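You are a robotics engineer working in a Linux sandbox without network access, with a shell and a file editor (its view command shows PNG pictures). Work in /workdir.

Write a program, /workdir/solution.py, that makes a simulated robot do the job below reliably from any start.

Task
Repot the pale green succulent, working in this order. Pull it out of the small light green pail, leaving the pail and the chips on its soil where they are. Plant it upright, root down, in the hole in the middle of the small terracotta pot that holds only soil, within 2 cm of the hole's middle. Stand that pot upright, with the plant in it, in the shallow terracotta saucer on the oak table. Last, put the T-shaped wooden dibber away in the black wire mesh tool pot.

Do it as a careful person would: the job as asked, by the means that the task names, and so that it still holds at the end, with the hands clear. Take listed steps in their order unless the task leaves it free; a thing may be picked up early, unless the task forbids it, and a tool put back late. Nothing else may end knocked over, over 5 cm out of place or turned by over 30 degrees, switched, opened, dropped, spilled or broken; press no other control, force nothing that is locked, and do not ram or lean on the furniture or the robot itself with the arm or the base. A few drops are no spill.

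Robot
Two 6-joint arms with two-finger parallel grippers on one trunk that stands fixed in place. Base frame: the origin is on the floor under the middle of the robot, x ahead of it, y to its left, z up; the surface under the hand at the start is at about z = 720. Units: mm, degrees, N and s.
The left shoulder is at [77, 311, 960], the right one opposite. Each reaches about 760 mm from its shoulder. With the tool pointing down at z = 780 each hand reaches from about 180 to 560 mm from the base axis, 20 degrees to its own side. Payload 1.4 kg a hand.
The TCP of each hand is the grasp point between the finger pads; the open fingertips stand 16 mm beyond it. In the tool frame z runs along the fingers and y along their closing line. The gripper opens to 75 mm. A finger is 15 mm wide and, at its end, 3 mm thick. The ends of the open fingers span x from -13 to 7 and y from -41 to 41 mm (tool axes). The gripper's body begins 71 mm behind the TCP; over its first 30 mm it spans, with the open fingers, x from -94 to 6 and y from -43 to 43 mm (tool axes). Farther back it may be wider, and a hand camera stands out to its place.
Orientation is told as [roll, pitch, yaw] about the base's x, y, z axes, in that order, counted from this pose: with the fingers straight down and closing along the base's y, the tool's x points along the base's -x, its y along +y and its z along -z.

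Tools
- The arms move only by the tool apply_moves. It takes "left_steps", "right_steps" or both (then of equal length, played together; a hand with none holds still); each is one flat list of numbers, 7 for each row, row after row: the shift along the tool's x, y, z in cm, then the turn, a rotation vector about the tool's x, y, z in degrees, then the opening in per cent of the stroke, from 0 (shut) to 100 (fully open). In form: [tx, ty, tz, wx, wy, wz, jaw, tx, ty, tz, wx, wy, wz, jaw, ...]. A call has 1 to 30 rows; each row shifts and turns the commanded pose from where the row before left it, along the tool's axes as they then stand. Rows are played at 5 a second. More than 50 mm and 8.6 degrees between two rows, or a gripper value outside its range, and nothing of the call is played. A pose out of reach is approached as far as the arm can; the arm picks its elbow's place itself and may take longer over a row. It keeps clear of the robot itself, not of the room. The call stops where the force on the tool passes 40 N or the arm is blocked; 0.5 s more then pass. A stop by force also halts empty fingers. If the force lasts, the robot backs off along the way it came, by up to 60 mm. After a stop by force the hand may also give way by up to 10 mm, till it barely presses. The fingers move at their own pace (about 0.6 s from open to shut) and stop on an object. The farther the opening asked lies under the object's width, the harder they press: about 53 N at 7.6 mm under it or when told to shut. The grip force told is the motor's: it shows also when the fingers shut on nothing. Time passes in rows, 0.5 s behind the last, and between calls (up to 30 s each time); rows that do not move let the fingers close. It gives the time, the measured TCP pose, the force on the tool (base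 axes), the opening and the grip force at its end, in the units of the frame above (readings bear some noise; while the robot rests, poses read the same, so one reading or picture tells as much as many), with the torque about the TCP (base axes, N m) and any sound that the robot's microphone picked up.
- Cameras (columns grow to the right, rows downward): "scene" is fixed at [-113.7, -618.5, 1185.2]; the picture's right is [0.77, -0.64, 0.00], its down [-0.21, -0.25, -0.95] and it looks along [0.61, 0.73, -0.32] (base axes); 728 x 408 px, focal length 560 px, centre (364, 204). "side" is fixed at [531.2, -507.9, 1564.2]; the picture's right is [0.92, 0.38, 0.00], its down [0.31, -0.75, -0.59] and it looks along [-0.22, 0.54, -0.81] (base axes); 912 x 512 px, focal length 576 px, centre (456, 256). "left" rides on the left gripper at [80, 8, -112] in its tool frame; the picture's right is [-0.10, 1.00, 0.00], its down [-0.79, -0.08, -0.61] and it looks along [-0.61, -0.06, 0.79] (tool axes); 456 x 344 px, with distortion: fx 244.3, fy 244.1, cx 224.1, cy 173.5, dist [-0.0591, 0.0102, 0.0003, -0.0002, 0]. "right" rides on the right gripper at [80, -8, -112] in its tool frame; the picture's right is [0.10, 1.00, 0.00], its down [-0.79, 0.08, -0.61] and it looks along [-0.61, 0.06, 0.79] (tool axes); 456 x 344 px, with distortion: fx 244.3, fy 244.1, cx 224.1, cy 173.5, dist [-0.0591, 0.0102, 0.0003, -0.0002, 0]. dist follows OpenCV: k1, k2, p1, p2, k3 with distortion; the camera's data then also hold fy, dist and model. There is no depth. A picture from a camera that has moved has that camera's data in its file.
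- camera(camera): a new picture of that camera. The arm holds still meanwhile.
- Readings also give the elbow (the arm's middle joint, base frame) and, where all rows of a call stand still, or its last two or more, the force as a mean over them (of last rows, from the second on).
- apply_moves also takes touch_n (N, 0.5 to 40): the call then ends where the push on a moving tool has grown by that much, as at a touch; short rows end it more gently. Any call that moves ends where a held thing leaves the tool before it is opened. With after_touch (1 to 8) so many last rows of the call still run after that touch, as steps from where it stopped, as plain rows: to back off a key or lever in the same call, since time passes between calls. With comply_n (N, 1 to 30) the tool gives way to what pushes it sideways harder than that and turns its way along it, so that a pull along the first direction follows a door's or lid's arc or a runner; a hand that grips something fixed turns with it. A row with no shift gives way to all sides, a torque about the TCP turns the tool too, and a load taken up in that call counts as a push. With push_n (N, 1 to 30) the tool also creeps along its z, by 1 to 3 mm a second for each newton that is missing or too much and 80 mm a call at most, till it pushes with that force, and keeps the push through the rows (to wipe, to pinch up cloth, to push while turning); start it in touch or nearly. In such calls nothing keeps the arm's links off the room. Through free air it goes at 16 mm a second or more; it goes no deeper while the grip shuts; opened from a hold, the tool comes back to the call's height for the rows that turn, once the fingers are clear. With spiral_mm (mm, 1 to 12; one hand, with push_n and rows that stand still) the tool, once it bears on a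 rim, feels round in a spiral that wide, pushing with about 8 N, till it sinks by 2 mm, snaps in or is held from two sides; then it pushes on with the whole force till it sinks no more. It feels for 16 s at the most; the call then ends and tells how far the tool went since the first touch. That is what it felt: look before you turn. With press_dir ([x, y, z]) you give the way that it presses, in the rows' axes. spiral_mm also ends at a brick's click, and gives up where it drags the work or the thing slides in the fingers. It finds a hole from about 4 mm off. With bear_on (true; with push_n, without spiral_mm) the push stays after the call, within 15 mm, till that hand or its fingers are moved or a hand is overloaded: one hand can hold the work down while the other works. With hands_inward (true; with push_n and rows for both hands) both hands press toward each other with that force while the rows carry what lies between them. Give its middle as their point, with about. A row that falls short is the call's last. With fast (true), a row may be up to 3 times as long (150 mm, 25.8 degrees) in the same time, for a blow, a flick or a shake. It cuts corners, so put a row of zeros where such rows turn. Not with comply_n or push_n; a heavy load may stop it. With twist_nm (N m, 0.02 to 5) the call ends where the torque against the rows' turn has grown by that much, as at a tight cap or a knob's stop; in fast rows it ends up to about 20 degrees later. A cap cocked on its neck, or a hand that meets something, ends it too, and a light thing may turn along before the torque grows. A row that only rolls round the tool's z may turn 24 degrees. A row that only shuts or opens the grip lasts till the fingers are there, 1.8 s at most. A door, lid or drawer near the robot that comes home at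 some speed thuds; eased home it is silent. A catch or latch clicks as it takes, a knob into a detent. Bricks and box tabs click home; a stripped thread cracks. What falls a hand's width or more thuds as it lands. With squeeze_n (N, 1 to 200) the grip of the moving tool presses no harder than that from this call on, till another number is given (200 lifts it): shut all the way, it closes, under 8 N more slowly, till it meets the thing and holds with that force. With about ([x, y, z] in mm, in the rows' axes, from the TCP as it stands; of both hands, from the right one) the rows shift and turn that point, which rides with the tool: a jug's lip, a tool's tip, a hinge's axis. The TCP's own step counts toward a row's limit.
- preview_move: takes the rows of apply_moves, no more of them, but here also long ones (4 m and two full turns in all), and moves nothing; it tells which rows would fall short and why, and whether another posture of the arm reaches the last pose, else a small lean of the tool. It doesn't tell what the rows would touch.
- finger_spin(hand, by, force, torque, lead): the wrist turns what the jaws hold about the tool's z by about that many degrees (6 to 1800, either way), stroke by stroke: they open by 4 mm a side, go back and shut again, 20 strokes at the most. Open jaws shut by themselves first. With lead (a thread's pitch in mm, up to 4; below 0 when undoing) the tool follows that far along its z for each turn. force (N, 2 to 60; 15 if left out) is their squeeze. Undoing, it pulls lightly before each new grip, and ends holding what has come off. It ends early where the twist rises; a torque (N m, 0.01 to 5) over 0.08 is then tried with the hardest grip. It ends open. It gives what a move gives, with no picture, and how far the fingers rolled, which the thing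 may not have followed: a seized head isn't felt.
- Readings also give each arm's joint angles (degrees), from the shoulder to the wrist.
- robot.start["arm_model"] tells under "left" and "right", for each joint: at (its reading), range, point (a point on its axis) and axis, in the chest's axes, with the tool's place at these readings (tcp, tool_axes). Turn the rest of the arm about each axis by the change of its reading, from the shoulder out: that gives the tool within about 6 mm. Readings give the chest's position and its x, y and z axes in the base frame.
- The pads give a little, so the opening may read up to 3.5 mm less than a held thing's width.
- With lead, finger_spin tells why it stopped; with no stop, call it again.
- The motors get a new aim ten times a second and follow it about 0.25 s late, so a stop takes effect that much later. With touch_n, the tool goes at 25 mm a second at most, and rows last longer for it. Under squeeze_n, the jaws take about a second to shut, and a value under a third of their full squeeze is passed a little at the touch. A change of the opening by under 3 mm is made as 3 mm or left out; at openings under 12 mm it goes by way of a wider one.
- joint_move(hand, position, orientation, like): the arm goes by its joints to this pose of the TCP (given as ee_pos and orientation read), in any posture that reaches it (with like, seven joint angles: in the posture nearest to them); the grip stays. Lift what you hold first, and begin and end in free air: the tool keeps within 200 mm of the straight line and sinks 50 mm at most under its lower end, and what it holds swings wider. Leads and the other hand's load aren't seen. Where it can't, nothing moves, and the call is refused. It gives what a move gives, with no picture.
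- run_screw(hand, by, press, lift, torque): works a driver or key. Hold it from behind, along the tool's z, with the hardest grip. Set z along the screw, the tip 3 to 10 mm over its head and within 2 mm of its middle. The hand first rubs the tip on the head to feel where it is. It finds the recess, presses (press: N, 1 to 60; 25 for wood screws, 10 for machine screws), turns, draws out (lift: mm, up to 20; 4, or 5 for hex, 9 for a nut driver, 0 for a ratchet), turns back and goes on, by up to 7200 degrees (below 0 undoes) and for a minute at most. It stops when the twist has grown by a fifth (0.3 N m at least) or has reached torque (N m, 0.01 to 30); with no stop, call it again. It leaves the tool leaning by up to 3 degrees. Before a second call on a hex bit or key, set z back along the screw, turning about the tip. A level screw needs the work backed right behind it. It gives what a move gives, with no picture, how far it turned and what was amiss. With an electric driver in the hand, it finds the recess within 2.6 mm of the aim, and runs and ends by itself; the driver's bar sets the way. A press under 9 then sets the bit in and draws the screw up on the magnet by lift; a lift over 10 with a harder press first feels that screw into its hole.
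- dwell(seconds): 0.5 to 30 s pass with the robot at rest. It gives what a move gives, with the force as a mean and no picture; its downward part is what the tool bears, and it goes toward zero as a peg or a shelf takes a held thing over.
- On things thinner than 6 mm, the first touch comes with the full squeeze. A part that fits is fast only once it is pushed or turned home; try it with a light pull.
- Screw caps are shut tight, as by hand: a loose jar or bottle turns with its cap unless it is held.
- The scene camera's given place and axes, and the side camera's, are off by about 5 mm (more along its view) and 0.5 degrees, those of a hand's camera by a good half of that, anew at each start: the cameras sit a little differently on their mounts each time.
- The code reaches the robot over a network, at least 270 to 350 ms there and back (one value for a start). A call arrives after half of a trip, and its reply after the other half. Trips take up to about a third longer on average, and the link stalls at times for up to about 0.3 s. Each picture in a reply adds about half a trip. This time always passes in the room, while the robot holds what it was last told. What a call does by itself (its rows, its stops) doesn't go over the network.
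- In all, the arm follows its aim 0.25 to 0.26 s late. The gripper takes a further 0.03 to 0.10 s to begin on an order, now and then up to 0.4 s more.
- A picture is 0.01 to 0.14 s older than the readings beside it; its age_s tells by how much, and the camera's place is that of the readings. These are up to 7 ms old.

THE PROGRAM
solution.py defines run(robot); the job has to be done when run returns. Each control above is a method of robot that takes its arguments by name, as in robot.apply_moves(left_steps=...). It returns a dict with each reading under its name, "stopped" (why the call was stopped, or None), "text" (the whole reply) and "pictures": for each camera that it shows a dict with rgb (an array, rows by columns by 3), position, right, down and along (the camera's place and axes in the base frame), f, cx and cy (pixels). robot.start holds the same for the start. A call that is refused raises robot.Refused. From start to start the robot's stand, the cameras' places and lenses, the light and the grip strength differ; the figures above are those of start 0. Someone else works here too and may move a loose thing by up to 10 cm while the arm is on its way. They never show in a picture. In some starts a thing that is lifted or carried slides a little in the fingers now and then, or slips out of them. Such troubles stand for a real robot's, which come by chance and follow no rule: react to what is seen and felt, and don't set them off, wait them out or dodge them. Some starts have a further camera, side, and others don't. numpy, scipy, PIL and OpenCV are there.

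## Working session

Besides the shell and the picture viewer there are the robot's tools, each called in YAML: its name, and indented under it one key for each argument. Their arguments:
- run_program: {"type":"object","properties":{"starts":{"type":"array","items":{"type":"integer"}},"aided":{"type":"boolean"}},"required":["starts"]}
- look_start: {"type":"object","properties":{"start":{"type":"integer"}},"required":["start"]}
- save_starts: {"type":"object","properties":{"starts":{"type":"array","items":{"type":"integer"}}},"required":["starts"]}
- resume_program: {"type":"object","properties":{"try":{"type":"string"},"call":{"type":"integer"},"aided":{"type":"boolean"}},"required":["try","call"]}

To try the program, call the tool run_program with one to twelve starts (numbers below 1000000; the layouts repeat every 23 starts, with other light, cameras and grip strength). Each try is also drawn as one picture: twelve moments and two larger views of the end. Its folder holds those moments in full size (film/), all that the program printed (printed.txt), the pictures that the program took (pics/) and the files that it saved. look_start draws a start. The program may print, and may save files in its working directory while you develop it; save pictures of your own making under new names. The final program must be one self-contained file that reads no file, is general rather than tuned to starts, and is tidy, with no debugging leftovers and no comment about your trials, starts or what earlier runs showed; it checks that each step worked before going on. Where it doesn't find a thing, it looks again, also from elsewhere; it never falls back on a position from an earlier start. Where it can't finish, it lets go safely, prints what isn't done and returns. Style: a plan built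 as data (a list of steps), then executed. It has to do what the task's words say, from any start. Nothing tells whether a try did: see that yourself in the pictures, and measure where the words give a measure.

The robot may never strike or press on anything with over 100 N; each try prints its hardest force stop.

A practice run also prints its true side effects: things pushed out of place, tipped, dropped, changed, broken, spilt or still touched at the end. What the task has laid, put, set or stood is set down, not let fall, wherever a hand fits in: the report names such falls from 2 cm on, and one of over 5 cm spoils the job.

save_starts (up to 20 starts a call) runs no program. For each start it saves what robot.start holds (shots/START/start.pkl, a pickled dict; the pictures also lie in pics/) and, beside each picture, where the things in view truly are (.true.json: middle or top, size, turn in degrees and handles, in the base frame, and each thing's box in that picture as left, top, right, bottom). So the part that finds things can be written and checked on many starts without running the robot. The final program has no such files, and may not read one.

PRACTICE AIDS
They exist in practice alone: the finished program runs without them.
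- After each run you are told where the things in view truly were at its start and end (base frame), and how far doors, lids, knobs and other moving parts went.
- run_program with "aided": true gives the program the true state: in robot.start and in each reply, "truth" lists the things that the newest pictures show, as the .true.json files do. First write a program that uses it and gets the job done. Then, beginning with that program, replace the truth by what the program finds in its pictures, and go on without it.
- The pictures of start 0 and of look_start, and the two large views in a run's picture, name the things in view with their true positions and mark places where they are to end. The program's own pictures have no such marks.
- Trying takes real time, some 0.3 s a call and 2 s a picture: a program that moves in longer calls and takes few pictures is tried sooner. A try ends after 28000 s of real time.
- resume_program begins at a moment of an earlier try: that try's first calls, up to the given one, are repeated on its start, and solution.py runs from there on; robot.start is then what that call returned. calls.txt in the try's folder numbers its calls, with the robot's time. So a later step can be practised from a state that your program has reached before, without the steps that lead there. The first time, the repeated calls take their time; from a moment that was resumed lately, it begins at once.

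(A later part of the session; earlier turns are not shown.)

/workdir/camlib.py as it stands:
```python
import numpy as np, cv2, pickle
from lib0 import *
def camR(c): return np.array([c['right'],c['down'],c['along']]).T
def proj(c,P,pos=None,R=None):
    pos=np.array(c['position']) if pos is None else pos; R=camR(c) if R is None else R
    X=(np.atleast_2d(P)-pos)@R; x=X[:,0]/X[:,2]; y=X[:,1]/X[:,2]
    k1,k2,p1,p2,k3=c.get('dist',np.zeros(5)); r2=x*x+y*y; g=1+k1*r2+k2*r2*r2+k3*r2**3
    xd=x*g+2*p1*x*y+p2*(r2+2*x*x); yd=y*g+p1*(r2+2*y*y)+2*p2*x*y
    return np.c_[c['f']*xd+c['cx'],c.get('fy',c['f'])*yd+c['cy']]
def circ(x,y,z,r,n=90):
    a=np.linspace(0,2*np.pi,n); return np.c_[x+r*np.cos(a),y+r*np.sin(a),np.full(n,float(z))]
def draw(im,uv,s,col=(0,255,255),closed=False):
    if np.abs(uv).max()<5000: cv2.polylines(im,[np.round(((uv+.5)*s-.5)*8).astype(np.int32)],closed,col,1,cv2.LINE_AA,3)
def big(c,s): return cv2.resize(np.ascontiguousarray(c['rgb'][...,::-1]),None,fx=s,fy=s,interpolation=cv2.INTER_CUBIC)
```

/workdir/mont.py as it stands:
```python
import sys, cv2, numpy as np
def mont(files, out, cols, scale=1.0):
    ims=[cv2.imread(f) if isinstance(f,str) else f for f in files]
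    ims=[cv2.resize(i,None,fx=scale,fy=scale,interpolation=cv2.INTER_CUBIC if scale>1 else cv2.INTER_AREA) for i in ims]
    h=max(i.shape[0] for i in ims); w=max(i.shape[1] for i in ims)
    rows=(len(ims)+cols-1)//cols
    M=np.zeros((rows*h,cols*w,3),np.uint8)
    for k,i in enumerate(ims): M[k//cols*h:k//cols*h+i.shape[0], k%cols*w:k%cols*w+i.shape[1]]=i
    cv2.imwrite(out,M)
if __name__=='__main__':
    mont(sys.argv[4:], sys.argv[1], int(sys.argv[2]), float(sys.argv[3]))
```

View /workdir/tmp/m1.png

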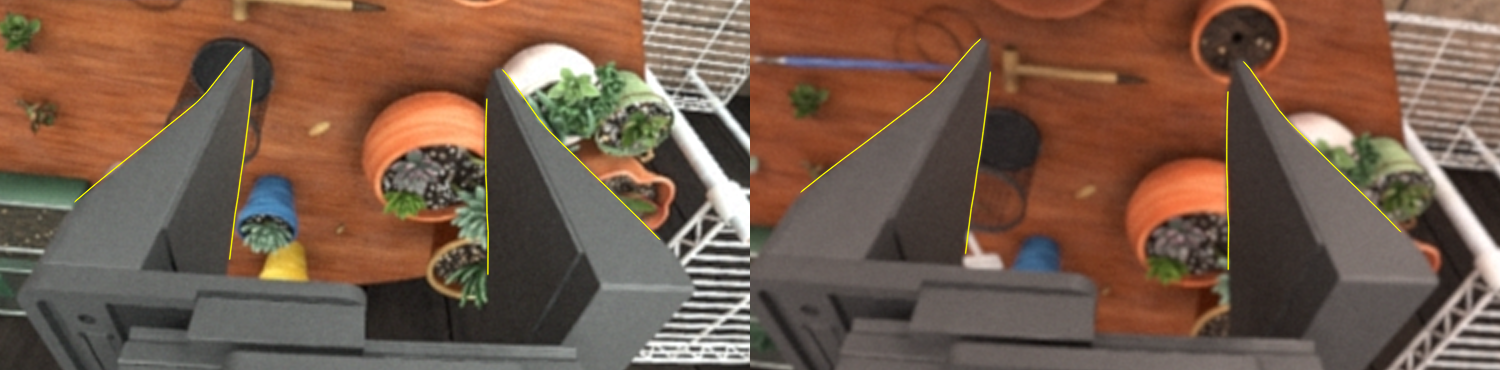

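```bash
cd /workdir; mkdir -p src
cat > src/p1_geometry.py <<'E'
"""Repot the succulent, stand its pot in the saucer and put the dibber away.

Lengths are in mm and angles in degrees; poses are 4 x 4 matrices in the base frame.
The arms' readings are some degrees off, so each arm first calibrates itself from the
pictures of its own camera. Every thing is then measured again just before it is touched.
"""
import itertools
from dataclasses import dataclass

import cv2
import numpy as np
from scipy import ndimage
from scipy.optimize import least_squares
from scipy.spatial.transform import Rotation

# ------------------------------------------------------------------------------ geometry

UP = np.array([0.0, 0.0, 1.0])
FINGERS_DOWN = np.diag([-1.0, 1.0, -1.0])


def unit(v):
    return v / np.maximum(np.linalg.norm(v, axis=-1, keepdims=True), 1e-9)


def turn(vector):
    """The rotation matrix of a rotation vector."""
    return cv2.Rodrigues(np.radians(np.asarray(vector, float)))[0]


def turn_of(matrix):
    return Rotation.from_matrix(matrix).as_rotvec(degrees=True)


def heading(angle):
    return np.array([np.cos(np.radians(angle)), np.sin(np.radians(angle)), 0.0])


def bearing(vector):
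    return np.degrees(np.arctan2(vector[1], vector[0]))


def pose(position=(0.0, 0.0, 0.0), axes=np.eye(3)):
    frame = np.eye(4)
    frame[:3, :3], frame[:3, 3] = axes, position
    return frame


def inverse(frame):
    return pose(-frame[:3, :3].T @ frame[:3, 3], frame[:3, :3].T)


def carry(frame, points):
    return np.asarray(points, float) @ frame[:3, :3].T + frame[:3, 3]


def moved(frame, shift):
    return pose(frame[:3, 3] + shift, frame[:3, :3])


def tool_axes(azimuth, lean=0.0, roll=0.0):
    """Fingers down, rolled about the vertical, then leant so that they point toward azimuth."""
    return turn(UP * azimuth) @ turn([0, -lean, 0]) @ turn(UP * roll) @ FINGERS_DOWN


class Chain:
    """Forward and inverse kinematics of one arm, in terms of its joint readings."""

    def __init__(self, start, side):
        model = start["arm_model"][side]
        chest = pose(start["chest position"], np.array(start["chest axes"]).T)
        self.used = [i for i, (low, high) in enumerate(model["range"]) if high > low]
        self.home = np.array(model["at"])[self.used]
        self.limits = np.array(model["range"])[self.used]
        self.points = carry(chest, model["point"])[self.used]
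        self.axes = unit(np.array(model["axis"])[self.used] @ chest[:3, :3].T)
        axes = Rotation.from_matrix(np.array(model["tool_axes"]).T).as_matrix()
        self.tool = chest @ pose(model["tcp"], axes)

    def links(self, joints):
        """The tool's pose, and each joint's axis and a point on it."""
        frame, axes, points = np.eye(4), [], []
        for axis, point, angle in zip(self.axes, self.points, joints - self.home):
            axes.append(frame[:3, :3] @ axis)
            points.append(carry(frame, point))
            rotation = turn(axis * angle)
            frame = frame @ pose(point - rotation @ point, rotation)
        return frame @ self.tool, np.array(axes), np.array(points)

    def forward(self, joints):
        return self.links(joints)[0]

    def solve(self, target, joints, margin=0.0):
        """The joints nearest to a pose, and how far they leave the tool from it."""
        low, high = self.limits[:, 0] + margin, self.limits[:, 1] - margin
        for _ in range(40):
            frame, axes, points = self.links(joints)
            error = np.r_[target[:3, 3] - frame[:3, 3],
                          3 * turn_of(target[:3, :3] @ frame[:3, :3].T)]
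            if np.abs(error).max() < 0.01:
                break
            slopes = np.c_[np.radians(np.cross(axes, frame[:3, 3] - points)), 3 * axes].T
            step = np.linalg.solve(slopes.T @ slopes + 0.02 * np.eye(6), slopes.T @ error)
            joints = np.clip(joints + step * min(1, 20 / np.abs(step).max()), low, high)
        return joints, np.abs(error).max()


E
cat > src/p2_camera.py <<'E'
# ------------------------------------------------------------------------------ hand cameras

# The outline of a finger: z in the tool frame, its thickness there, and x of its slanted back.
FINGER_FRONT = 7.0
FINGER_Z = np.array([14, 10, 5, 0, -5, -10, -15, -20, -25, -30, -35, -40, -45, -50.0])
FINGER_THICKNESS = np.array([2.2, 3.4, 4.3, 5.2, 6.1, 6.9, 8.3, 10.3, 12.4, 14.4, 16.5, 18.6, 20.7, 22.6])
FINGER_BACK = np.array([-4.3, -8.4, -12.7, -16.6, -20.3, -23.0, -26.5, -28.9, -32.7, -36.5])
FINGERTIP = 16.0
STROKE = 75.0

# Mixes of red, green and blue.
BRIGHT = (0.5, 0.35, 0.15)
RED = (1.0, 0.0, 0.0)
WARM = (1.0, 0.0, -1.0)
GREEN = (-0.5, 1.0, -0.5)


def finger_outlines(opening):
    """The edges that the hand's camera sees against the room, with the way out of the finger."""
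    back_z = FINGER_Z[:len(FINGER_BACK)]
    for side in (-1, 1):
        front = np.broadcast_arrays(FINGER_FRONT, side * (opening / 2 + FINGER_THICKNESS), FINGER_Z)
        yield np.stack(front, 1), side
        if opening > 60:
            yield np.stack(np.broadcast_arrays(FINGER_BACK, side * opening / 2, back_z), 1), -side


class Optics:
    """What is known of one arm's errors: joint offsets, shift of its foot and camera mount."""

    # The usual size of: six joint offsets, the foot's shift, the camera's turn on its mount.
    SPREAD = np.array([0.7, 1.0, 0.6, 4.0, 1.5, 2.5, 2.5, 2.5, 2.5, 0.3, 0.3, 0.4])

    def __init__(self, start, side):
        self.chain = Chain(start, side)
        self.told_mount = inverse(self.chain.tool) @ camera_pose(start["pictures"][side])
        self.mount_shift = np.zeros(3)
        self.set_errors(np.zeros(12))

    def set_errors(self, errors):
        self.errors, self.offsets = errors, errors[:6]
        ahead = np.array([0.0, 30.0, 80.0, 70.0, 90.0, 0.0])
        drift = self.chain.forward(ahead + self.offsets) - self.chain.forward(ahead)
        self.foot = pose(errors[6:9] - drift[:3, 3])

    def mount(self):
        axes = turn(self.errors[9:]) @ self.told_mount[:3, :3]
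        return pose(self.told_mount[:3, 3] + self.mount_shift, axes)

    def tool_at(self, joints):
        """Where the tool truly is at these joint readings."""
        return self.foot @ self.chain.forward(joints + self.offsets)

    def joints_for(self, target, near, margin=0.0):
        joints, miss = self.chain.solve(inverse(self.foot) @ target, near + self.offsets, margin)
        return joints - self.offsets, miss


def camera_pose(picture):
    axes = np.array([picture["right"], picture["down"], picture["along"]]).T
    return pose(picture["position"], Rotation.from_matrix(axes).as_matrix())


class Shot:
    """A picture of a hand's camera, white-balanced on the grey gripper."""

    def __init__(self, picture, optics, joints, opening):
        self.optics, self.opening = optics, opening
        self.focal = np.array([picture["f"], picture.get("fy", picture["f"])])
        self.centre = np.array([picture["cx"], picture["cy"]])
        self.distortion = np.array(picture.get("dist", np.zeros(5)), float)
        told = camera_pose(picture) @ inverse(optics.told_mount)
        self.joints = optics.chain.solve(told, joints)[0]
        self.rgb = picture["rgb"].astype(np.float32)
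        self.locate()
        body = self.fill(self.project_tool(list(itertools.product([0], [-25, 25], [-75, -95]))))
        grey = np.median(self.rgb[body > 0], axis=0)
        self.rgb *= grey.mean() / grey
        self.mask_gripper()

    def locate(self):
        self.tool = self.optics.tool_at(self.joints)
        self.camera = self.tool @ self.optics.mount()
        self.eye = self.camera[:3, 3]

    def mask_gripper(self):
        """Sets self.free: where the picture shows the room and not the gripper."""
        half = self.opening / 2
        parts = [list(itertools.product([10, -30], [-max(half + 28, 52), max(half + 28, 52)], [-60, -95]))]
        for side in (-1, 1):
            tip = [(7, half, 17), (7, half + 3, 17), (-4, half, 16)]
            waist = [(7, half, -12), (7, half + 7.5, -12), (-25, half, -12)]
            foot = [(7, half, -60), (7, half + 27, -60), (-62, half, -60)]
            parts += [np.array(corners) * [1, side, 1] for corners in (tip + waist, waist + foot)]
        hidden = np.max([self.fill(self.project_tool(part)) for part in parts], axis=0)
        self.free = 1 - cv2.dilate(hidden, np.ones((7, 7), np.uint8))
        self.free[:2] = self.free[-2:] = self.free[:, :2] = self.free[:, -2:] = 0

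    def fill(self, pixels):
        hull = cv2.convexHull(np.round(pixels).astype(np.int32))
        return cv2.fillConvexPoly(np.zeros(self.rgb.shape[:2], np.uint8), hull, 1)

    def pixels(self, points):
        """Where points given in the camera's frame appear."""
        flat = np.clip(points[..., :2] / np.maximum(points[..., 2:], 1.0), -1.8, 1.8)
        x, y = flat[..., 0], flat[..., 1]
        k1, k2, p1, p2, k3 = self.distortion
        r2 = x * x + y * y
        gain = 1 + r2 * (k1 + r2 * (k2 + r2 * k3))
        bent = [x * gain + 2 * p1 * x * y + p2 * (r2 + 2 * x * x),
                y * gain + 2 * p2 * x * y + p1 * (r2 + 2 * y * y)]
        return np.stack(bent, -1) * self.focal + self.centre

    def project(self, points):
        return self.pixels(carry(inverse(self.camera), points))

    def project_tool(self, points):
        return self.pixels(carry(inverse(self.optics.mount()), points))

    def rays(self, pixels):
        """Unit directions through pixels, in the camera's frame."""
        lens = np.array([[self.focal[0], 0, self.centre[0]], [0, self.focal[1], self.centre[1]], [0, 0, 1]])
        flat = cv2.undistortPoints(np.asarray(pixels, float).reshape(-1, 1, 2), lens, self.distortion)[:, 0]
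        return unit(np.c_[flat, np.ones(len(flat))])

    def on_plane(self, pixels, height):
        rays = self.rays(pixels) @ self.camera[:3, :3].T
        return self.eye + rays * ((height - self.eye[2]) / np.minimum(rays[:, 2:], -0.05))

    def channel(self, mix):
        return self.rgb @ np.float32(mix)

    def sees(self, pixels):
        return sample(self.free, pixels, cv2.INTER_NEAREST) > 0


def sample(image, pixels, method=cv2.INTER_LINEAR):
    grid = np.float32(pixels).reshape(-1, pixels.shape[-2], 2)
    return cv2.remap(image, grid, None, method).reshape(pixels.shape[:-1] + image.shape[2:])


def find_edges(image, pixels, normals, reach):
    """Along each normal, the place within reach where the image rises most, and that rise."""
    steps = np.arange(-reach - 3, reach + 3.1, 0.5)
    profile = sample(image, pixels[:, None] + steps[:, None] * normals[:, None], cv2.INTER_CUBIC)
    slope = 2 * ndimage.gaussian_filter1d(profile, 1.6, order=1)[:, 5:-5]
    steps = steps[5:-5]
    best = 1 + (slope * np.exp(-0.5 * (steps / (1.2 * reach)) ** 2))[:, 1:-1].argmax(1)
    before, peak, after = (slope[np.arange(len(best)), best + k] for k in (-1, 0, 1))
    nudge = np.clip(0.5 * (after - before) / np.maximum(2 * peak - before - after, 1e-3), -1, 1)
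    return pixels + (steps[best] + 0.5 * nudge)[:, None] * normals, peak


def calibrate_mount(optics, shots):
    """Shifts the camera on its mount till the fingers' outline falls where the pictures show it."""
    for reach in (14, 8, 4, 2.5, 2):
        points, found, normals = [], [], []
        for shot in shots:
            warm = shot.channel(WARM)
            for outline, way in finger_outlines(shot.opening):
                pixels = shot.project_tool(outline)
                normal = unit(np.gradient(pixels, axis=0)[:, ::-1] * [1, -1])
                normal *= way * np.sign(normal[:, :1])
                edge, rise = find_edges(warm, pixels, normal, reach)
                clear = (rise > 8) & (np.abs(sample(warm, edge - 4 * normal)) < 15)
                points.append(outline[clear])
                found.append(edge[clear])
                normals.append(normal[clear])
        points, found, normals = map(np.concatenate, (points, found, normals))

        def misses(shift):
            optics.mount_shift = shift
            return np.r_[((shots[0].project_tool(points) - found) * normals).sum(1), shift / 10]

        optics.mount_shift = least_squares(misses, optics.mount_shift, loss="cauchy", f_scale=reach / 5).x


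def keypoints(shot):
    """Rays to the picture's distinct spots, and their descriptions."""
    grey = np.clip(shot.channel(BRIGHT), 0, 255).astype(np.uint8)
    grey, free = (cv2.resize(image, None, fx=1.5, fy=1.5) for image in (grey, shot.free))
    free = cv2.erode(free, np.ones((9, 9), np.uint8))
    spots, looks = cv2.SIFT_create(1500, contrastThreshold=0.012).detectAndCompute(grey, free)
    pixels = (np.array([spot.pt for spot in spots]) + 0.25) / 1.5 - 0.5
    return shot.rays(pixels), np.sqrt(looks / looks.sum(1, keepdims=True))


def match_spots(shots):
    """Pairs of rays to the same spot: index and ray of the one shot, index and ray of the other."""
    spots = [keypoints(shot) for shot in shots]
    matches = []
    for i, j in itertools.combinations(range(len(shots)), 2):
        if np.linalg.norm(shots[i].eye - shots[j].eye) < 25:
            continue
        likeness = spots[i][1] @ spots[j][1].T
        partner = likeness.argmax(1)
        second, first = np.partition(likeness, -2, axis=1)[:, -2:].T
        sure = (likeness.argmax(0)[partner] == np.arange(len(partner))) & (1 - first < 0.6 * (1 - second))
        if sure.sum() >= 12:
            matches.append((np.full(sure.sum(), i), spots[i][0][sure],
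                            np.full(sure.sum(), j), spots[j][0][partner[sure]]))
    return [np.concatenate(column) for column in zip(*matches)]


def cross_rays(shots, matches):
    """Where matched rays come closest, by how many pixels they miss, and their parallax."""
    i, ray_i, j, ray_j = matches
    cameras = np.array([shot.camera for shot in shots])
    a, b = (np.einsum("nij,nj->ni", cameras[k, :3, :3], ray) for k, ray in ((i, ray_i), (j, ray_j)))
    base = cameras[j, :3, 3] - cameras[i, :3, 3]
    across = np.cross(a, b)
    lever = np.sqrt((np.cross(base, a) ** 2).sum(1) + (np.cross(base, b) ** 2).sum(1))
    miss = shots[0].focal[0] * (across * base).sum(1) / lever
    distance = (np.cross(base, b) * across).sum(1) / np.maximum((across ** 2).sum(1), 1e-9)
    return cameras[i, :3, 3] + a * distance[:, None], miss, np.linalg.norm(across, axis=1)


def calibrate_joints(optics, shots):
    """Finds both arms' errors from spots seen in several shots. Returns those spots' places."""
    matches = match_spots(shots)

    def misses(scaled, tolerance):
        for each, part in zip(optics, scaled.reshape(len(optics), -1)):
            each.set_errors(part * Optics.SPREAD)
        for shot in shots:
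            shot.locate()
        miss = cross_rays(shots, matches)[1] / tolerance
        return np.r_[0.5 * np.sign(miss) * np.sqrt(np.log1p(miss ** 2)), scaled]

    scaled = np.concatenate([each.errors / Optics.SPREAD for each in optics])
    for tolerance in (6.0, 2.0, 0.7):
        scaled = least_squares(misses, scaled, args=(tolerance,), max_nfev=12, ftol=1e-4).x
    misses(scaled, 1.0)
    places, miss, parallax = cross_rays(shots, matches)
    return places[(np.abs(miss) < 0.8) & (parallax > 0.15)]


E
cat > off.py <<'E'
# offline harness
import pickle, glob, time, sys
for f in sorted(glob.glob('/workdir/src/p*.py')): exec(compile(open(f).read(),f,'exec'))
np.set_printoptions(precision=1,suppress=True,linewidth=220,formatter={'float':'{:5.1f}'.format})
from mont import mont
def load(s):
    d=pickle.load(open(f'shots/{s}/start.pkl','rb')); O={h:Optics(d,h) for h in ('left','right')}; S={}
    for tag,r in pickle.load(open(f'runs/004_start{s}/log.pkl','rb')):
        h=list(r['pictures'])[0]; S[tag]=Shot(r['pictures'][h],O[h],np.array(r['read'][h+'_joint angles'])[O[h].chain.used],r['read'][h+'_gripper_width'])
        S[tag].truth={t['name']:np.array(t.get('centre',t.get('top'))) for t in r['truth']}; S[tag].h=h
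    return O,S
def show(shot,s=1): return cv2.resize(np.ascontiguousarray(np.clip(shot.rgb,0,255).astype(np.uint8)[...,::-1]),None,fx=s,fy=s,interpolation=cv2.INTER_CUBIC)
def dots(im,uv,s,col=(0,255,255),r=1):
    for u in uv: cv2.circle(im,tuple(np.round(((u+.5)*s-.5)*8).astype(int).tolist()),8*r,col,-1,cv2.LINE_AA,3)
E
cat > t7.py <<'E'
from off import *
V,X=pickle.load(open('ba.pkl','rb')); ALL={}
G=turn([.1,.75,.8]); c0=np.array([450,0,780.])
for s in (0,1,2,3,4,5,8,10):
    O,S=load(s); t=time.time()
    use=[S[k] for k in ('s1','s2','s3','s4','s5','s6','l1','l2','l3','pail1','pail4','lpot1','lpot4')]
    for h in O: calibrate_mount(O[h],[x for x in use if x.h==h])
    for x in S.values(): x.locate(); x.mask_gripper()
    P=calibrate_joints(list(O.values()),use)
    for x in S.values(): x.locate()
    z=P[np.abs(P[:,2]-720)<6,2]
    print(s,'t %.1f'%(time.time()-t),len(P),'table',len(z),np.median(z).round(1))
    for h in O:
        E=[]
        for v in V:
            if v['s']==s and v['h']==h and v['n']>50:
                x=S[v['tag']]; E.append(np.r_[x.eye+v['off']-(G@(v['P']-c0-[3.5,-2,2])+c0),turn_of(x.camera[:3,:3]@(G@v['Rt']).T)])
        print('  ',h[0],O[h].mount_shift,O[h].errors,'| mean',np.mean(E,0),'sd',np.std(E,0))
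    ALL[s]=(O,S,P)
pickle.dump(ALL,open('tmp/cal.pkl','wb'))
E
python3 t7.py
```

```text
0 t 2.2 765 table 227 719.8
   l [  2.1  -0.9  -4.8] [  0.6   1.1   0.3   2.6   2.0   3.3  -0.4   0.0  -0.3   0.1  -0.0   0.3] | mean [  2.5  -2.4   0.3   0.3   0.4  -0.1] sd [  1.6   1.1   0.5   0.2   0.1   0.2]
   r [  1.1  -0.7   4.2] [  0.2   0.3   0.4   0.6   0.1   0.7   0.4  -0.0   0.3  -0.1   0.2  -0.5] | mean [  1.2  -0.2  -1.5   0.1   0.4  -0.2] sd [  0.7   1.0   0.7   0.1   0.1   0.1]
1 t 2.4 861 table 160 720.2
   l [  2.2  -0.7   1.4] [  0.3   1.0  -0.1   4.5   1.2   2.7  -0.1   0.6  -0.7   0.1   0.0   0.2] | mean [  3.8  -0.4   0.6   0.3   0.2  -0.4] sd [  1.3   0.6   0.8   0.1   0.1   0.1]
   r [  2.8  -2.0  -0.7] [  0.2   0.1   0.1  -2.1   0.6  -0.8   0.1  -0.6   0.7  -0.3   0.0  -0.7] | mean [  1.5   0.7  -0.6  -0.1   0.2  -0.5] sd [  1.1   0.9   0.6   0.1   0.1   0.1]
2 t 2.1 1210 table 480 721.5
   l [ -0.1   1.5  -0.5] [  0.1   0.9   0.1   1.2  -0.3   1.7  -0.1   0.4  -0.7   0.5  -0.2   0.5] | mean [  2.6  -1.2   1.6  -0.0   0.1  -0.4] sd [  1.5   0.7   0.5   0.1   0.1   0.2]
   r [  0.4   2.6  -1.5] [  0.1   0.1   1.0   2.7  -0.6   0.2   0.1  -0.4   0.7  -0.1  -0.2  -0.3] | mean [  0.6  -2.9   0.8   0.2   0.2  -0.4] sd [  1.0   0.6   0.9   0.1   0.1   0.1]
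3 t 2.4 696 table 210 719.9
   l [  0.4  -1.9  -3.6] [  0.0   1.3   0.1  -3.1   0.0   0.2   0.2   1.0  -1.3   0.2  -0.3   0.0] | mean [  2.8  -0.7   0.7   0.1   0.2  -0.5] sd [  1.6   0.6   0.6   0.1   0.1   0.2]
   r [ -2.7   1.8   3.4] [  0.2   0.2  -0.3  -1.3  -0.3  -3.1  -0.2  -1.0   1.3  -0.1   0.1  -0.5] | mean [ -1.2  -0.5  -0.9   0.1  -0.0  -0.3] sd [  0.9   1.1   0.8   0.1   0.2   0.1]
4 t 2.3 929 table 228 720.5
   l [ -0.9   2.0   0.5] [ -0.2   0.8   0.4   3.5  -0.3   2.7   0.2   0.1  -0.7   0.4  -0.0   0.3] | mean [  3.8  -1.1   0.3   0.1   0.2  -0.4] sd [  0.9   0.9   0.5   0.1   0.1   0.1]
   r [ -2.3  -1.4   4.1] [ -0.1  -0.0  -0.3  -3.7   0.7   0.3  -0.2  -0.1   0.7  -0.1   0.2  -0.3] | mean [  1.1  -0.3  -0.9  -0.0   0.1  -0.4] sd [  1.0   1.2   0.7   0.2   0.2   0.2]
5 t 2.3 855 table 276 721.6
   l [  0.1   1.1  -0.1] [ -0.2   0.8   0.4   0.7  -1.4   2.1   0.4  -0.6   0.2   0.0  -0.2   0.1] | mean [  2.1  -1.4   2.6   0.2   0.2  -0.3] sd [  1.7   0.6   0.8   0.1   0.1   0.2]
   r [ -1.3  -1.0   3.0] [  0.2   0.1   0.8   3.2  -0.4   2.9  -0.4   0.6  -0.2  -0.3  -0.2  -0.4] | mean [  0.1  -1.9   0.4   0.2   0.2  -0.3] sd [  0.7   0.4   0.8   0.1   0.1   0.1]
8 t 2.1 1086 table 467 720.5
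   l [  0.3  -2.0   1.8] [  0.1   0.9   0.1  -1.2   0.2  -0.0  -0.3   1.4  -0.1   0.2  -0.1   0.2] | mean [  1.6   0.2   2.3   0.1   0.1  -0.3] sd [  1.5   0.7   0.3   0.1   0.1   0.2]
   r [ -3.3   1.8   7.9] [ -0.2   0.1   0.2   1.0  -1.3  -0.6   0.3  -1.4   0.1  -0.2  -0.1  -0.3] | mean [  0.8  -2.3   0.8   0.1   0.2  -0.3] sd [  0.4   0.6   0.7   0.1   0.2   0.1]
10 t 2.2 873 table 278 720.2
   l [ -1.3  -0.7   3.0] [  0.1   1.0   0.1  -1.7  -0.8   1.4   0.2   1.0  -1.9   0.2  -0.0   0.2] | mean [  2.4   0.0   0.8   0.2   0.1  -0.6] sd [  1.7   0.9   0.4   0.1   0.1   0.1]
   r [  1.2   0.7   0.6] [  0.3   0.8   0.1   0.3   0.6  -2.5  -0.2  -1.0   1.9  -0.4  -0.0  -0.5] | mean [  2.2  -0.8   1.7   0.0   0.8  -0.6] sd [  1.4   0.8   0.7   0.1   0.1   0.1]
```

```bash
cd /workdir; python3 - <<'E'
s=open('src/p2_camera.py').read()
s=s.replace("""        if opening > 60:
            yield np.stack(np.broadcast_arrays(FINGER_BACK, side * opening / 2, back_z), 1), -side
""","""        yield np.stack(np.broadcast_arrays(FINGER_BACK, side * opening / 2, back_z), 1), -side
""")
s=s.replace('''the pictures show it."""
    for reach in (14''','''the pictures show it."""
    shots = [shot for shot in shots if shot.opening > STROKE - 5]
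    for reach in (14''')
open('src/p2_camera.py','w').write(s)
E
python3 t7.py | grep -v table | cut -c1-25 | paste - - ; cat > t8.py <<'E'
from off import *
ALL=pickle.load(open('tmp/cal.pkl','rb'))
# colour maps of log chroma for picking thresholds
def rect(shot,c,z,R=90,px=.5):
    g=np.arange(-R,R,px); X,Y=np.meshgrid(g,g,indexing='ij'); return sample(shot.rgb,shot.project(np.stack([c[0]+X,c[1]+Y,X*0+z],-1)))
def st(shot,c,z,r0,r1,a0=0,a1=180):
    rr,aa=np.meshgrid(np.linspace(r0,r1,5),np.r_[np.linspace(a0,a1,15),-np.linspace(a0,a1,15)]); aa=np.radians(aa+bearing(shot.eye-c))
    uv=shot.project(np.stack([c[0]+rr*np.cos(aa),c[1]+rr*np.sin(aa),rr*0+z],-1)); v=sample(shot.rgb,uv)[shot.sees(uv)]+4
    return np.c_[v@np.array(BRIGHT),100*np.log(v[:,0]/v[:,1]),100*np.log(v[:,1]/v[:,2])]
acc={}
for s in (1,2,4,5,8,10):
    O,S,P=ALL[s]; T=S['start'].truth; pot=T['small terracotta pot']; pail=pot+[150,200,0]; sau=pot+[-60,-160,0]; mesh=pot+[170,-200,0]; dib=pot+[80,-127,0]
    for n,tags,a in [('soil',['pot1','pot2','lpot1','lpot3','s3'],(pot,776,8,20)),('potrim',['pot1','pot2','lpot1','s3'],(pot,785,33.5,34.5)),
        ('saucer',['sau1','sau2','s3'],(sau,727,0,45)),('saurim',['sau1','sau2'],(sau,747,72,74)),('table',['sau1','sau2','s3'],(sau,720,90,100)),('mesh',['mesh1','s4','s3'],(mesh,723,0,28)),
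        ('pailwall',['pail1','pail2','pail3','l2'],(pail,750,32,33,0,50)),('chips',['pail1','pail2','pail3'],(pail,772,25,28)),('plant',['pail1','pail2','pail3'],(pail,788,0,12)),('dib',['dib1','s3','mesh1'],(dib,728,0,1.5))]:
        for t in tags: acc.setdefault(n,[]).append(st(S[t],*a))
for n,v in acc.items():
    m=np.array([np.median(x,0) for x in v if len(x)]); v=np.vstack(v); print('%8s'%n,'pix',np.percentile(v,[10,50,90],axis=0).T.round().astype(int).tolist(),'medians',np.c_[m.min(0),m.max(0)].round().astype(int).tolist())
E
python3 t8.py
```

```text
   l [  2.3  -0.9  -5.8] 	   r [  1.8  -0.8   0.9] 
   l [  2.3  -0.8   1.0] 	   r [  3.7  -1.9  -3.7] 
   l [ -0.0   1.6  -1.2] 	   r [  0.7   2.5  -2.7] 
   l [  0.5  -1.9  -4.3] 	   r [ -1.9   1.7  -0.4] 
   l [ -0.8   2.0  -0.2] 	   r [ -1.6  -1.2   1.5] 
   l [  0.1   1.1  -0.5] 	   r [ -1.0  -1.1   1.6] 
   l [  0.3  -2.0   1.5] 	   r [ -3.2   1.8   6.9] 
   l [ -1.2  -0.7   2.6] 	   r [  1.6   0.8  -1.5] 
    soil pix [[42, 59, 81], [17, 21, 25], [12, 16, 21]] medians [[44, 84], [18, 23], [15, 18]]
  potrim pix [[52, 118, 170], [42, 55, 65], [34, 44, 56]] medians [[89, 161], [47, 61], [36, 48]]
  saucer pix [[123, 138, 162], [40, 47, 52], [25, 31, 37]] medians [[125, 171], [45, 51], [29, 33]]
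  saurim pix [[76, 106, 143], [48, 54, 59], [33, 39, 45]] medians [[88, 136], [52, 55], [35, 41]]
   table pix [[79, 103, 127], [46, 51, 55], [30, 37, 43]] medians [[81, 136], [47, 53], [31, 42]]
    mesh pix [[44, 53, 66], [1, 4, 8], [-2, 0, 3]] medians [[41, 64], [1, 6], [-2, 1]]
pailwall pix [[108, 149, 199], [-6, 2, 14], [24, 32, 43]] medians [[111, 207], [-7, 13], [26, 39]]
   chips pix [[39, 79, 147], [-2, 7, 27], [3, 14, 41]] medians [[70, 97], [4, 9], [11, 19]]
   plant pix [[54, 72, 96], [-27, -17, -1], [38, 51, 75]] medians [[63, 81], [-19, -14], [45, 59]]
     dib pix [[101, 117, 158], [23, 34, 45], [38, 42, 45]] medians [[89, 166], [21, 46], [37, 46]]
```

```bash
cd /workdir; cat > src/p3_things.py <<'E'
# ------------------------------------------------------------------------------ finding things

# Colours as ranges of redness (100 log R/G) and yellowness (100 log G/B).
TERRACOTTA = ((36, 85), (18, 75))
SOIL = ((10, 33), (4, 29))
BLACK = ((-10, 16), (-10, 12))
PALE_GREEN = ((-25, 15), (18, 55))
LEAF = ((-45, 2), (30, 110))
PALE_WOOD = ((10, 34), (31, 62))


def has_colour(rgb, colour):
    logs = 100 * np.log(rgb + 4)
    (red_low, red_high), (yellow_low, yellow_high) = colour
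    red, yellow = logs[..., 0] - logs[..., 1], logs[..., 1] - logs[..., 2]
    return (red > red_low) & (red < red_high) & (yellow > yellow_low) & (yellow < yellow_high)


@dataclass(frozen=True)
class Edge:
    """One side of a ring of round wire; arc counts from the point nearest to the camera."""
    radius: float
    height: float
    side: float  # half the wire's thickness: above 0 its outer side, below 0 its inner side
    arc: tuple
    mix: tuple
    sign: int  # 1 where the mix grows outward, -1 where it falls
    contrast: float


@dataclass(frozen=True)
class Patch:
    """A ring-shaped area, and the least share of it that has a colour."""
    radii: tuple
    height: float
    colour: tuple
    share: float
    arc: tuple = (0, 180)


@dataclass(frozen=True)
class Vessel:
    name: str
    radius: float
    height: float
    edges: tuple
    patches: tuple


PAIL = Vessel("green pail", 38, 64,
              (Edge(36.5, 63, -1.0, (0, 95), GREEN, 1, 3), Edge(36.5, 63, 1.0, (70, 180), GREEN, -1, 4)),
              (Patch((0, 10), 68, LEAF, 0.5), Patch((35, 36), 62, PALE_GREEN, 0.5)))
POT = Vessel("small terracotta pot", 36, 66,
             (Edge(34, 64, -2.0, (0, 95), RED, 1, 10), Edge(34, 64, 2.0, (70, 180), RED, -1, 4)),
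             (Patch((8, 24), 56, SOIL, 0.7), Patch((33.5, 35), 65, TERRACOTTA, 0.7)))
PLANTED_POT = Vessel("planted pot", 36, 66, POT.edges,
                     (Patch((0, 12), 72, LEAF, 0.4), POT.patches[1]))
SAUCER = Vessel("saucer", 75, 28,
                (Edge(72.5, 26, -2.5, (0, 180), RED, 1, 1.5), Edge(72.5, 26, 2.5, (50, 180), RED, -1, 2)),
                (Patch((40, 72), 20, TERRACOTTA, 0.6),))
MESH_POT = Vessel("mesh pot", 40, 98,
                  (Edge(38.5, 96, -2.0, (60, 180), WARM, -1, 3), Edge(38.5, 96, 2.0, (60, 180), WARM, 1, 3),
                   Edge(38, 2, 1.0, (0, 100), WARM, 1, 5)),
                  (Patch((0, 30), 3, BLACK, 0.6),))


def ring_angles(arc, facing, step=5):
    half = np.arange(arc[0] + step / 2, arc[1], step)
    angles = np.radians(facing + np.r_[half, -half])
    return np.c_[np.cos(angles), np.sin(angles), np.zeros(len(angles))]


def edge_pixels(shot, edge, foot, spokes):
    """Where an edge of a vessel standing at foot appears, and its outward normals."""
    points = foot + edge.radius * spokes + edge.height * UP
    pixels = shot.project(points)
    along = shot.project(points + np.cross(UP, spokes)) - pixels
    normals = unit(along[:, ::-1] * [1, -1])
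    normals *= np.sign((normals * (shot.project(points + spokes) - pixels)).sum(1, keepdims=True))
    scale = shot.focal[0] / ((points - shot.eye) @ shot.camera[:3, 2])
    return pixels + normals * (edge.side * scale)[:, None], normals


def fit_vessel(shot, vessel, foot):
    """Moves a vessel's foot till its edges lie on the picture's. Returns it and the share that fit."""
    foot, start = np.array(foot, float), np.array(foot, float)
    spokes = [ring_angles(edge.arc, bearing(shot.eye - foot)) for edge in vessel.edges]
    images = [edge.sign * shot.channel(edge.mix) for edge in vessel.edges]

    def outline(place):
        parts = [edge_pixels(shot, edge, place, each) for edge, each in zip(vessel.edges, spokes)]
        return [np.concatenate(column) for column in zip(*parts)]

    for reach in (5, 3, 2, 2):
        found, clear, seen = [], [], []
        for edge, each, image in zip(vessel.edges, spokes, images):
            pixels, normals = edge_pixels(shot, edge, foot, each)
            places, rise = find_edges(image, pixels, normals, reach)
            found.append(places)
            seen.append(shot.sees(pixels))
            clear.append(seen[-1] & (rise > edge.contrast))
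        found, clear, seen = map(np.concatenate, (found, clear, seen))
        if clear.sum() < 15:
            return foot, 0.0
        normals = outline(foot)[1]

        def misses(place):
            return np.r_[((outline(place)[0] - found) * normals).sum(1)[clear], (place - start) / 20]

        foot = least_squares(misses, foot, loss="cauchy", f_scale=reach / 5, max_nfev=8).x
    return foot, (np.abs(misses(foot)[:-3]) < 1.0).sum() / max(seen.sum(), 0.7 * len(seen))


def colours_match(shot, vessel, foot):
    for patch in vessel.patches:
        spokes = ring_angles(patch.arc, bearing(shot.eye - foot), 10)
        points = foot + patch.height * UP + np.linspace(*patch.radii, 5)[:, None, None] * spokes
        pixels = shot.project(points)
        seen = shot.sees(pixels)
        if seen.mean() < 0.4 or has_colour(sample(shot.rgb, pixels)[seen], patch.colour).mean() < patch.share:
            return False
    return True


class TopView:
    """A shot redrawn as a map of a level plane."""

    def __init__(self, shot, middle, span, cell):
        self.shot, self.cell = shot, cell
        steps = np.arange(-span, span, cell)
        self.xy = np.stack(np.meshgrid(middle[0] + steps, middle[1] + steps, indexing="ij"), -1)

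    def pixels(self, height):
        return self.shot.project(np.dstack([self.xy, np.full(self.xy.shape[:2], height)]))

    def ring(self, inner, outer):
        """A ring's weights, and the rows' and columns' part of its outward direction."""
        steps = np.arange(-np.ceil(outer / self.cell) - 1, np.ceil(outer / self.cell) + 2) * self.cell
        rows, columns = np.meshgrid(steps, steps, indexing="ij")
        radius = np.maximum(np.hypot(rows, columns), 1e-6)
        weights = np.clip(1 + np.minimum(radius - inner, outer - radius) / self.cell, 0, 1)
        return weights / weights.sum(), rows / radius, columns / radius


def vessel_candidates(view, vessel, table):
    """Places where the vessel's rings and colours both show."""
    score = 0.0
    for edge in vessel.edges:
        pixels = view.pixels(table + edge.height)
        image = sample(edge.sign * view.shot.channel(edge.mix), pixels)
        slopes = np.gradient(cv2.GaussianBlur(image, (0, 0), 0.7))
        gain = view.shot.sees(pixels) / (np.hypot(*slopes) + edge.contrast)
        weights, *outward = view.ring(edge.radius + edge.side, edge.radius + edge.side)
        score += sum(cv2.filter2D(slope * gain, -1, weights * part, borderType=cv2.BORDER_CONSTANT)
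                     for slope, part in zip(slopes, outward)) / len(vessel.edges)
    for patch in vessel.patches:
        pixels = view.pixels(table + patch.height)
        coloured = has_colour(sample(view.shot.rgb, pixels), patch.colour) & view.shot.sees(pixels)
        share = cv2.filter2D(np.float32(coloured), -1, view.ring(*patch.radii)[0])
        score *= np.minimum(1, share / (0.7 * patch.share))
    peaks = (score == ndimage.maximum_filter(score, 9)) & (score > 0.08)
    return [np.r_[xy, table] for xy in view.xy[peaks][np.argsort(-score[peaks])[:4]]]


def find_vessel(shot, vessel, table):
    """The foot of the vessel if the shot shows it, and how well it fits; else None."""
    middle = shot.on_plane([[shot.centre[0], 0.7 * shot.centre[1]]], table)[0]
    view = TopView(shot, middle, 1.1 * (shot.eye[2] - table), 2.5)
    best = None
    for guess in vessel_candidates(view, vessel, table):
        foot, fit = fit_vessel(shot, vessel, guess)
        standing = abs(foot[2] - table) < 0.04 * np.linalg.norm(foot - shot.eye)
        if standing and fit > (best[1] if best else 0.55) and colours_match(shot, vessel, foot):
            best = foot, fit
    return best


E
cat > t9.py <<'E'
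from off import *
ALL=pickle.load(open('tmp/cal.pkl','rb'))
OFF={'green pail':(150,200),'small terracotta pot':(0,0),'saucer':(-60,-160),'mesh pot':(170,-200)}
for v in (PAIL,POT,SAUCER,MESH_POT,PLANTED_POT):
    print(v.name); res={}; t=time.time()
    for s,(O,S,P) in ALL.items():
        pot0=S['start'].truth['plant saucer']+[60,160,0]; table=np.median(P[np.abs(P[:,2]-720)<6,2])
        for tag,x in S.items():
            T=np.r_[pot0[:2]+OFF.get(v.name,(0,0)),720]
            if v is POT and 'small terracotta pot' in x.truth: T[:2]=x.truth[v.name][:2]
            vis=x.sees(x.project(T+v.height*UP+v.radius*ring_angles((0,180),0))).mean()
            r=find_vessel(x,v,table)
            if r is not None and (np.linalg.norm(r[0]-T)>25 or v is PLANTED_POT): print('  FALSE',s,tag,r[0]-T,round(r[1],2))
            elif r is not None or vis>.8: res.setdefault(tag,[]).append(None if r is None else np.r_[r[0]-T-[0,0,table-720],r[1]*10])
    for tag,R in res.items():
        G=[r for r in R if r is not None]
        if v is not PLANTED_POT: print('  %6s %d/%d'%(tag,len(G),len(R)),*((np.mean(G,0),np.std(G,0)) if G else ()))
    print(time.time()-t)
E
python3 t9.py
```

```text
green pail
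      s1 0/8
      s3 4/8 [ -4.2  -3.4  -6.5   6.6] [  1.3   3.9   2.8   0.5]
      s4 5/6 [ -8.3  -3.9  -1.8   6.3] [  1.0   2.1   2.3   0.5]
      s5 0/8
      l1 8/8 [ -5.6   2.0  -4.8   7.7] [  1.5   1.3   2.0   0.3]
      l2 8/8 [ -6.0  -0.0  -4.1   8.0] [  1.6   1.1   1.7   0.1]
      l3 4/4 [ -7.0  -1.9  -2.5   7.5] [  1.2   0.4   2.1   0.4]
   pail1 6/8 [ -4.3   0.8  -4.8   7.7] [  0.6   1.0   0.5   0.3]
   pail2 0/8
   pail3 0/8
   pail4 5/8 [ -4.4   0.6  -3.6   6.6] [  0.5   1.3   0.6   0.6]
   lpot1 2/2 [-10.6  -1.6  -0.6   7.4] [  0.6   0.2   2.3   0.8]
   lpot4 7/7 [ -9.0  -3.8  -2.6   7.4] [  2.3   1.5   2.0   0.4]
   start 1/3 [ -6.7  -3.2  -6.6   6.2] [  0.0   0.0   0.0   0.0]
    dib1 0/1
12.210489988327026
small terracotta pot
   start 5/7 [ -3.6  -0.3  -0.1   9.8] [  0.5   1.3   0.8   0.4]
      s1 4/8 [ -3.6  -0.6   0.8   9.9] [  0.7   0.3   1.1   0.1]
      s2 5/8 [ -3.5   0.2  -0.2  10.0] [  0.8   0.6   0.6   0.0]
      s3 4/8 [ -4.4  -1.0   1.5   9.9] [  0.7   0.5   1.4   0.1]
      s4 6/7 [ -4.1   0.7   1.0   9.3] [  0.8   0.7   1.1   0.8]
      s5 2/8 [ -4.2  -1.7   2.6   9.9] [  0.4   0.8   0.0   0.1]
      s6 2/3 [ -4.7  -0.7   0.8   9.1] [  0.2   0.2   1.4   0.9]
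    pot1 8/8 [ -4.1   0.1   0.4  10.0] [  0.9   1.1   1.0   0.1]
    pot2 8/8 [ -3.6   0.6   0.5   9.6] [  1.0   1.3   1.1   0.4]
    sau1 2/2 [ -3.4  -0.6   0.7   8.6] [  1.2   0.1   0.7   1.4]
    dib1 4/8 [ -3.5  -1.1   1.7   9.2] [  1.0   0.7   1.1   1.2]
      l2 6/8 [ -3.4  -1.2   0.4   9.9] [  0.5   1.1   0.7   0.2]
      l3 6/8 [ -3.7  -1.5   0.2  10.0] [  0.9   0.7   0.5   0.0]
   lpot1 8/8 [ -3.5  -1.4   0.2  10.0] [  0.8   0.6   0.3   0.1]
   lpot2 7/8 [ -3.2  -0.8   0.4   9.7] [  1.4   1.1   0.6   0.2]
   lpot3 6/7 [ -3.3  -0.6   0.6   9.0] [  1.5   1.1   0.7   0.7]
   lpot4 7/8 [ -3.6  -1.1   0.2  10.0] [  0.9   0.7   0.5   0.0]
   pail1 4/4 [ -2.1  -1.3  -0.8   7.5] [  0.8   0.6   0.3   1.2]
   pail4 2/6 [ -3.9  -1.6   2.0   9.4] [  0.3   1.2   0.9   0.0]
32.27334928512573
saucer
   start 8/8 [ -4.7  -1.5  -0.9   9.3] [  0.8   1.3   1.1   0.3]
      s1 6/6 [ -4.1   0.5  -2.4   8.6] [  0.2   0.6   0.7   0.9]
      s3 4/4 [ -5.7   0.4  -1.6   7.3] [  0.1   0.1   0.5   1.2]
      s4 2/2 [ -5.9   1.0   1.8   7.3] [  0.0   0.4   0.6   0.3]
      s5 1/1 [ -4.6   1.7  -3.0   7.0] [  0.0   0.0   0.0   0.0]
      s6 8/8 [ -6.6   0.2   5.3   7.4] [  0.9   1.3   2.0   0.9]
    sau1 8/8 [ -4.1  -0.8  -0.6   9.0] [  1.2   1.0   1.0   0.4]
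    sau2 8/8 [ -3.5  -0.8   0.0   8.4] [  1.0   1.1   0.9   0.7]
    dib2 8/8 [ -2.1   0.9   4.2   6.7] [  1.0   0.9   1.5   0.4]
      l2 8/8 [ -4.5  -5.9  -3.2   7.6] [  0.8   2.1   2.6   0.4]
      l3 8/8 [ -5.6  -3.7  -0.8   8.2] [  0.6   1.5   1.4   0.6]
   lpot1 8/8 [ -4.9  -2.4   1.7   8.1] [  1.0   2.4   2.4   1.0]
   lpot2 8/8 [ -4.6  -2.2   1.9   6.8] [  1.1   4.2   2.8   0.6]
   lpot3 8/8 [ -5.1  -3.8   0.8   6.2] [  0.8   5.5   3.4   0.7]
   lpot4 8/8 [ -5.3  -1.1   1.9   7.3] [  0.8   1.1   1.6   0.4]
48.97537112236023
mesh pot
      s1 8/8 [ -8.8  -1.6   1.6   7.0] [  1.4   0.7   1.5   0.6]
      s2 4/4 [ -8.2   1.7   0.8   7.0] [  0.5   0.9   0.5   0.6]
      s3 8/8 [ -8.8  -1.7   3.5   7.7] [  1.2   0.6   1.0   0.6]
      s4 6/6 [ -7.1   3.1   2.6   6.5] [  0.7   1.1   1.3   0.3]
      s5 3/3 [ -6.1  -0.1  -0.8   6.7] [  1.1   0.9   2.0   0.2]
    dib1 7/7 [ -7.0  -1.4   1.8   8.1] [  0.7   0.9   1.0   0.6]
    dib2 5/5 [ -3.4   1.6   1.2   7.2] [  0.9   0.6   0.4   0.2]
   mesh1 8/8 [ -5.3  -1.5   2.2   7.4] [  0.8   0.5   1.0   0.2]
   mesh2 0/7
      s6 6/6 [ -7.6   0.8   1.5   7.3] [  0.5   1.2   1.6   0.4]
      l2 7/7 [ -6.6   2.9  -0.9   6.5] [  2.9   4.6   3.8   0.2]
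   lpot1 3/3 [ -3.2  -3.4  -6.1   6.6] [  0.7   0.6   0.2   0.4]
   start 1/1 [-12.4   0.1   4.0   6.4] [  0.0   0.0   0.0   0.0]
   pail1 1/1 [ -7.0   8.2   1.2   6.8] [  0.0   0.0   0.0   0.0]
56.433507680892944
planted pot
  FALSE 0 pail4 [292.0 212.9   4.9] 0.56
27.64245080947876
```

```bash
cd /workdir; cat > t10.py <<'E'
from off import *
import dataclasses as dc
ALL=pickle.load(open('tmp/cal.pkl','rb'))
def overlay(x,v,foot,W=60):
    c=x.project(foot+v.height*.8*UP); sc=np.linalg.norm(foot+v.height*UP-x.eye)/244; w=int(v.radius*1.5/sc); s=400/(2*w)
    M=np.array([[s,0,200-s*c[0]],[0,s,200-s*c[1]]]); im=cv2.warpAffine(show(x),M,(400,400),flags=cv2.INTER_CUBIC)
    for e in v.edges:
        p,n=edge_pixels(x,e,foot,ring_angles(e.arc,bearing(x.eye-foot))); f,r=find_edges(e.sign*x.channel(e.mix),p,n,2.5)
        dots(im,p*s+M[:,2],1,(0,255,255)); dots(im,(f*s+M[:,2])[r>e.contrast],1,(255,0,255))
    return im
if __name__=='__main__':
  out=[]
  for s,tag in ((1,'pail2'),(5,'pail3'),(10,'pail1'),(2,'l2')):
    O,S,P=ALL[s]; x=S[tag]; T=np.r_[S['start'].truth['plant saucer'][:2]+[207,360],720]; f,q=fit_vessel(x,PAIL,T); print(s,tag,f-T,q,colours_match(x,PAIL,f)); out.append(overlay(x,PAIL,f))
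  for s in ALL:
    O,S,P=ALL[s]
    for tag in ('s1','s2','s3','l2','lpot2'):
        x=S[tag]
        if 'small terracotta pot' not in x.truth or find_vessel(x,POT,720.5): continue
        T=np.r_[x.truth['small terracotta pot'][:2]-[3.5,0],720]; f,q=fit_vessel(x,POT,T)
        uv=x.project(f+56*UP+np.linspace(8,24,5)[:,None,None]*ring_angles((0,180),0,10)); l=100*np.log(sample(x.rgb,uv).reshape(-1,3)+4)
        print(s,tag,f-T,round(q,2),colours_match(x,POT,f),np.percentile(l[:,0]-l[:,1],[10,50,90]),np.percentile(l[:,1]-l[:,2],[10,50,90]))
        if len(out)<6: out.append(overlay(x,POT,f))
  O,S,P=ALL[2]
  for v,tag,T in((POT,'lpot3',[347,0,720]),(MESH_POT,'mesh1',[517,-200,720])):
    f,q=fit_vessel(S[tag],v,T); out.append(overlay(S[tag],v,f))
  mont(out,'tmp/m1.png',4)
E
python3 t10.py
```

```text
1 pail2 [ -0.4   2.1  -4.8] 0.7317073170731707 True
5 pail3 [ -1.5   0.8  -3.4] 0.7777777777777778 True
10 pail1 [ -1.9   1.3  -4.6] 0.8048780487804879 True
2 l2 [ -2.8  -2.3  -3.1] 0.8292682926829268 True
1 s1 [  1.0  -0.1   0.5] 0.99 False [ 17.5  20.8  24.0] [ 11.6  14.8  17.7]
1 s3 [  0.4  -0.6   1.1] 1.0 False [ 17.7  20.5  23.2] [ 11.8  15.0  19.0]
3 s1 [ -1.5  -2.3   3.6] 1.0 False [ 17.2  21.2  27.3] [ 11.2  16.2  23.9]
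3 s2 [ -1.3  -0.8   2.0] 1.0 False [ 15.9  19.7  24.3] [ 10.2  14.4  19.8]
3 s3 [ -1.9  -0.5   2.5] 1.0 False [ 16.8  20.5  24.6] [ 10.8  14.4  19.7]
3 l2 [ -0.3  -0.8   1.2] 1.0 False [ 19.0  22.5  35.1] [ 14.0  16.8  25.6]
5 s1 [ -0.5  -0.3   2.9] 0.99 False [ 19.4  22.3  25.6] [ 11.4  14.8  20.5]
5 s2 [ -0.6   0.3   1.0] 1.0 False [ 16.1  19.3  22.1] [ 11.8  15.4  18.8]
5 s3 [ -1.6  -0.8   3.2] 0.99 False [ 18.2  22.1  26.1] [ 11.7  15.1  19.3]
5 l2 [  0.3  -1.6   1.8] 0.96 False [ 17.5  20.3  25.0] [ 11.1  14.9  20.3]
5 lpot2 [ -0.5  -1.9   2.2] 0.97 False [ 17.8  21.2  25.8] [ 11.3  15.7  20.1]
8 s1 [ -0.1  -1.6   2.3] 1.0 False [ 17.7  20.0  23.5] [ 11.9  14.9  19.7]
8 s2 [ -0.2  -0.5   1.0] 1.0 False [ 15.6  18.8  21.3] [ 10.5  13.8  17.1]
8 s3 [ -0.9  -1.5   2.4] 0.99 False [ 17.4  20.5  24.3] [ 12.4  15.9  20.0]
```

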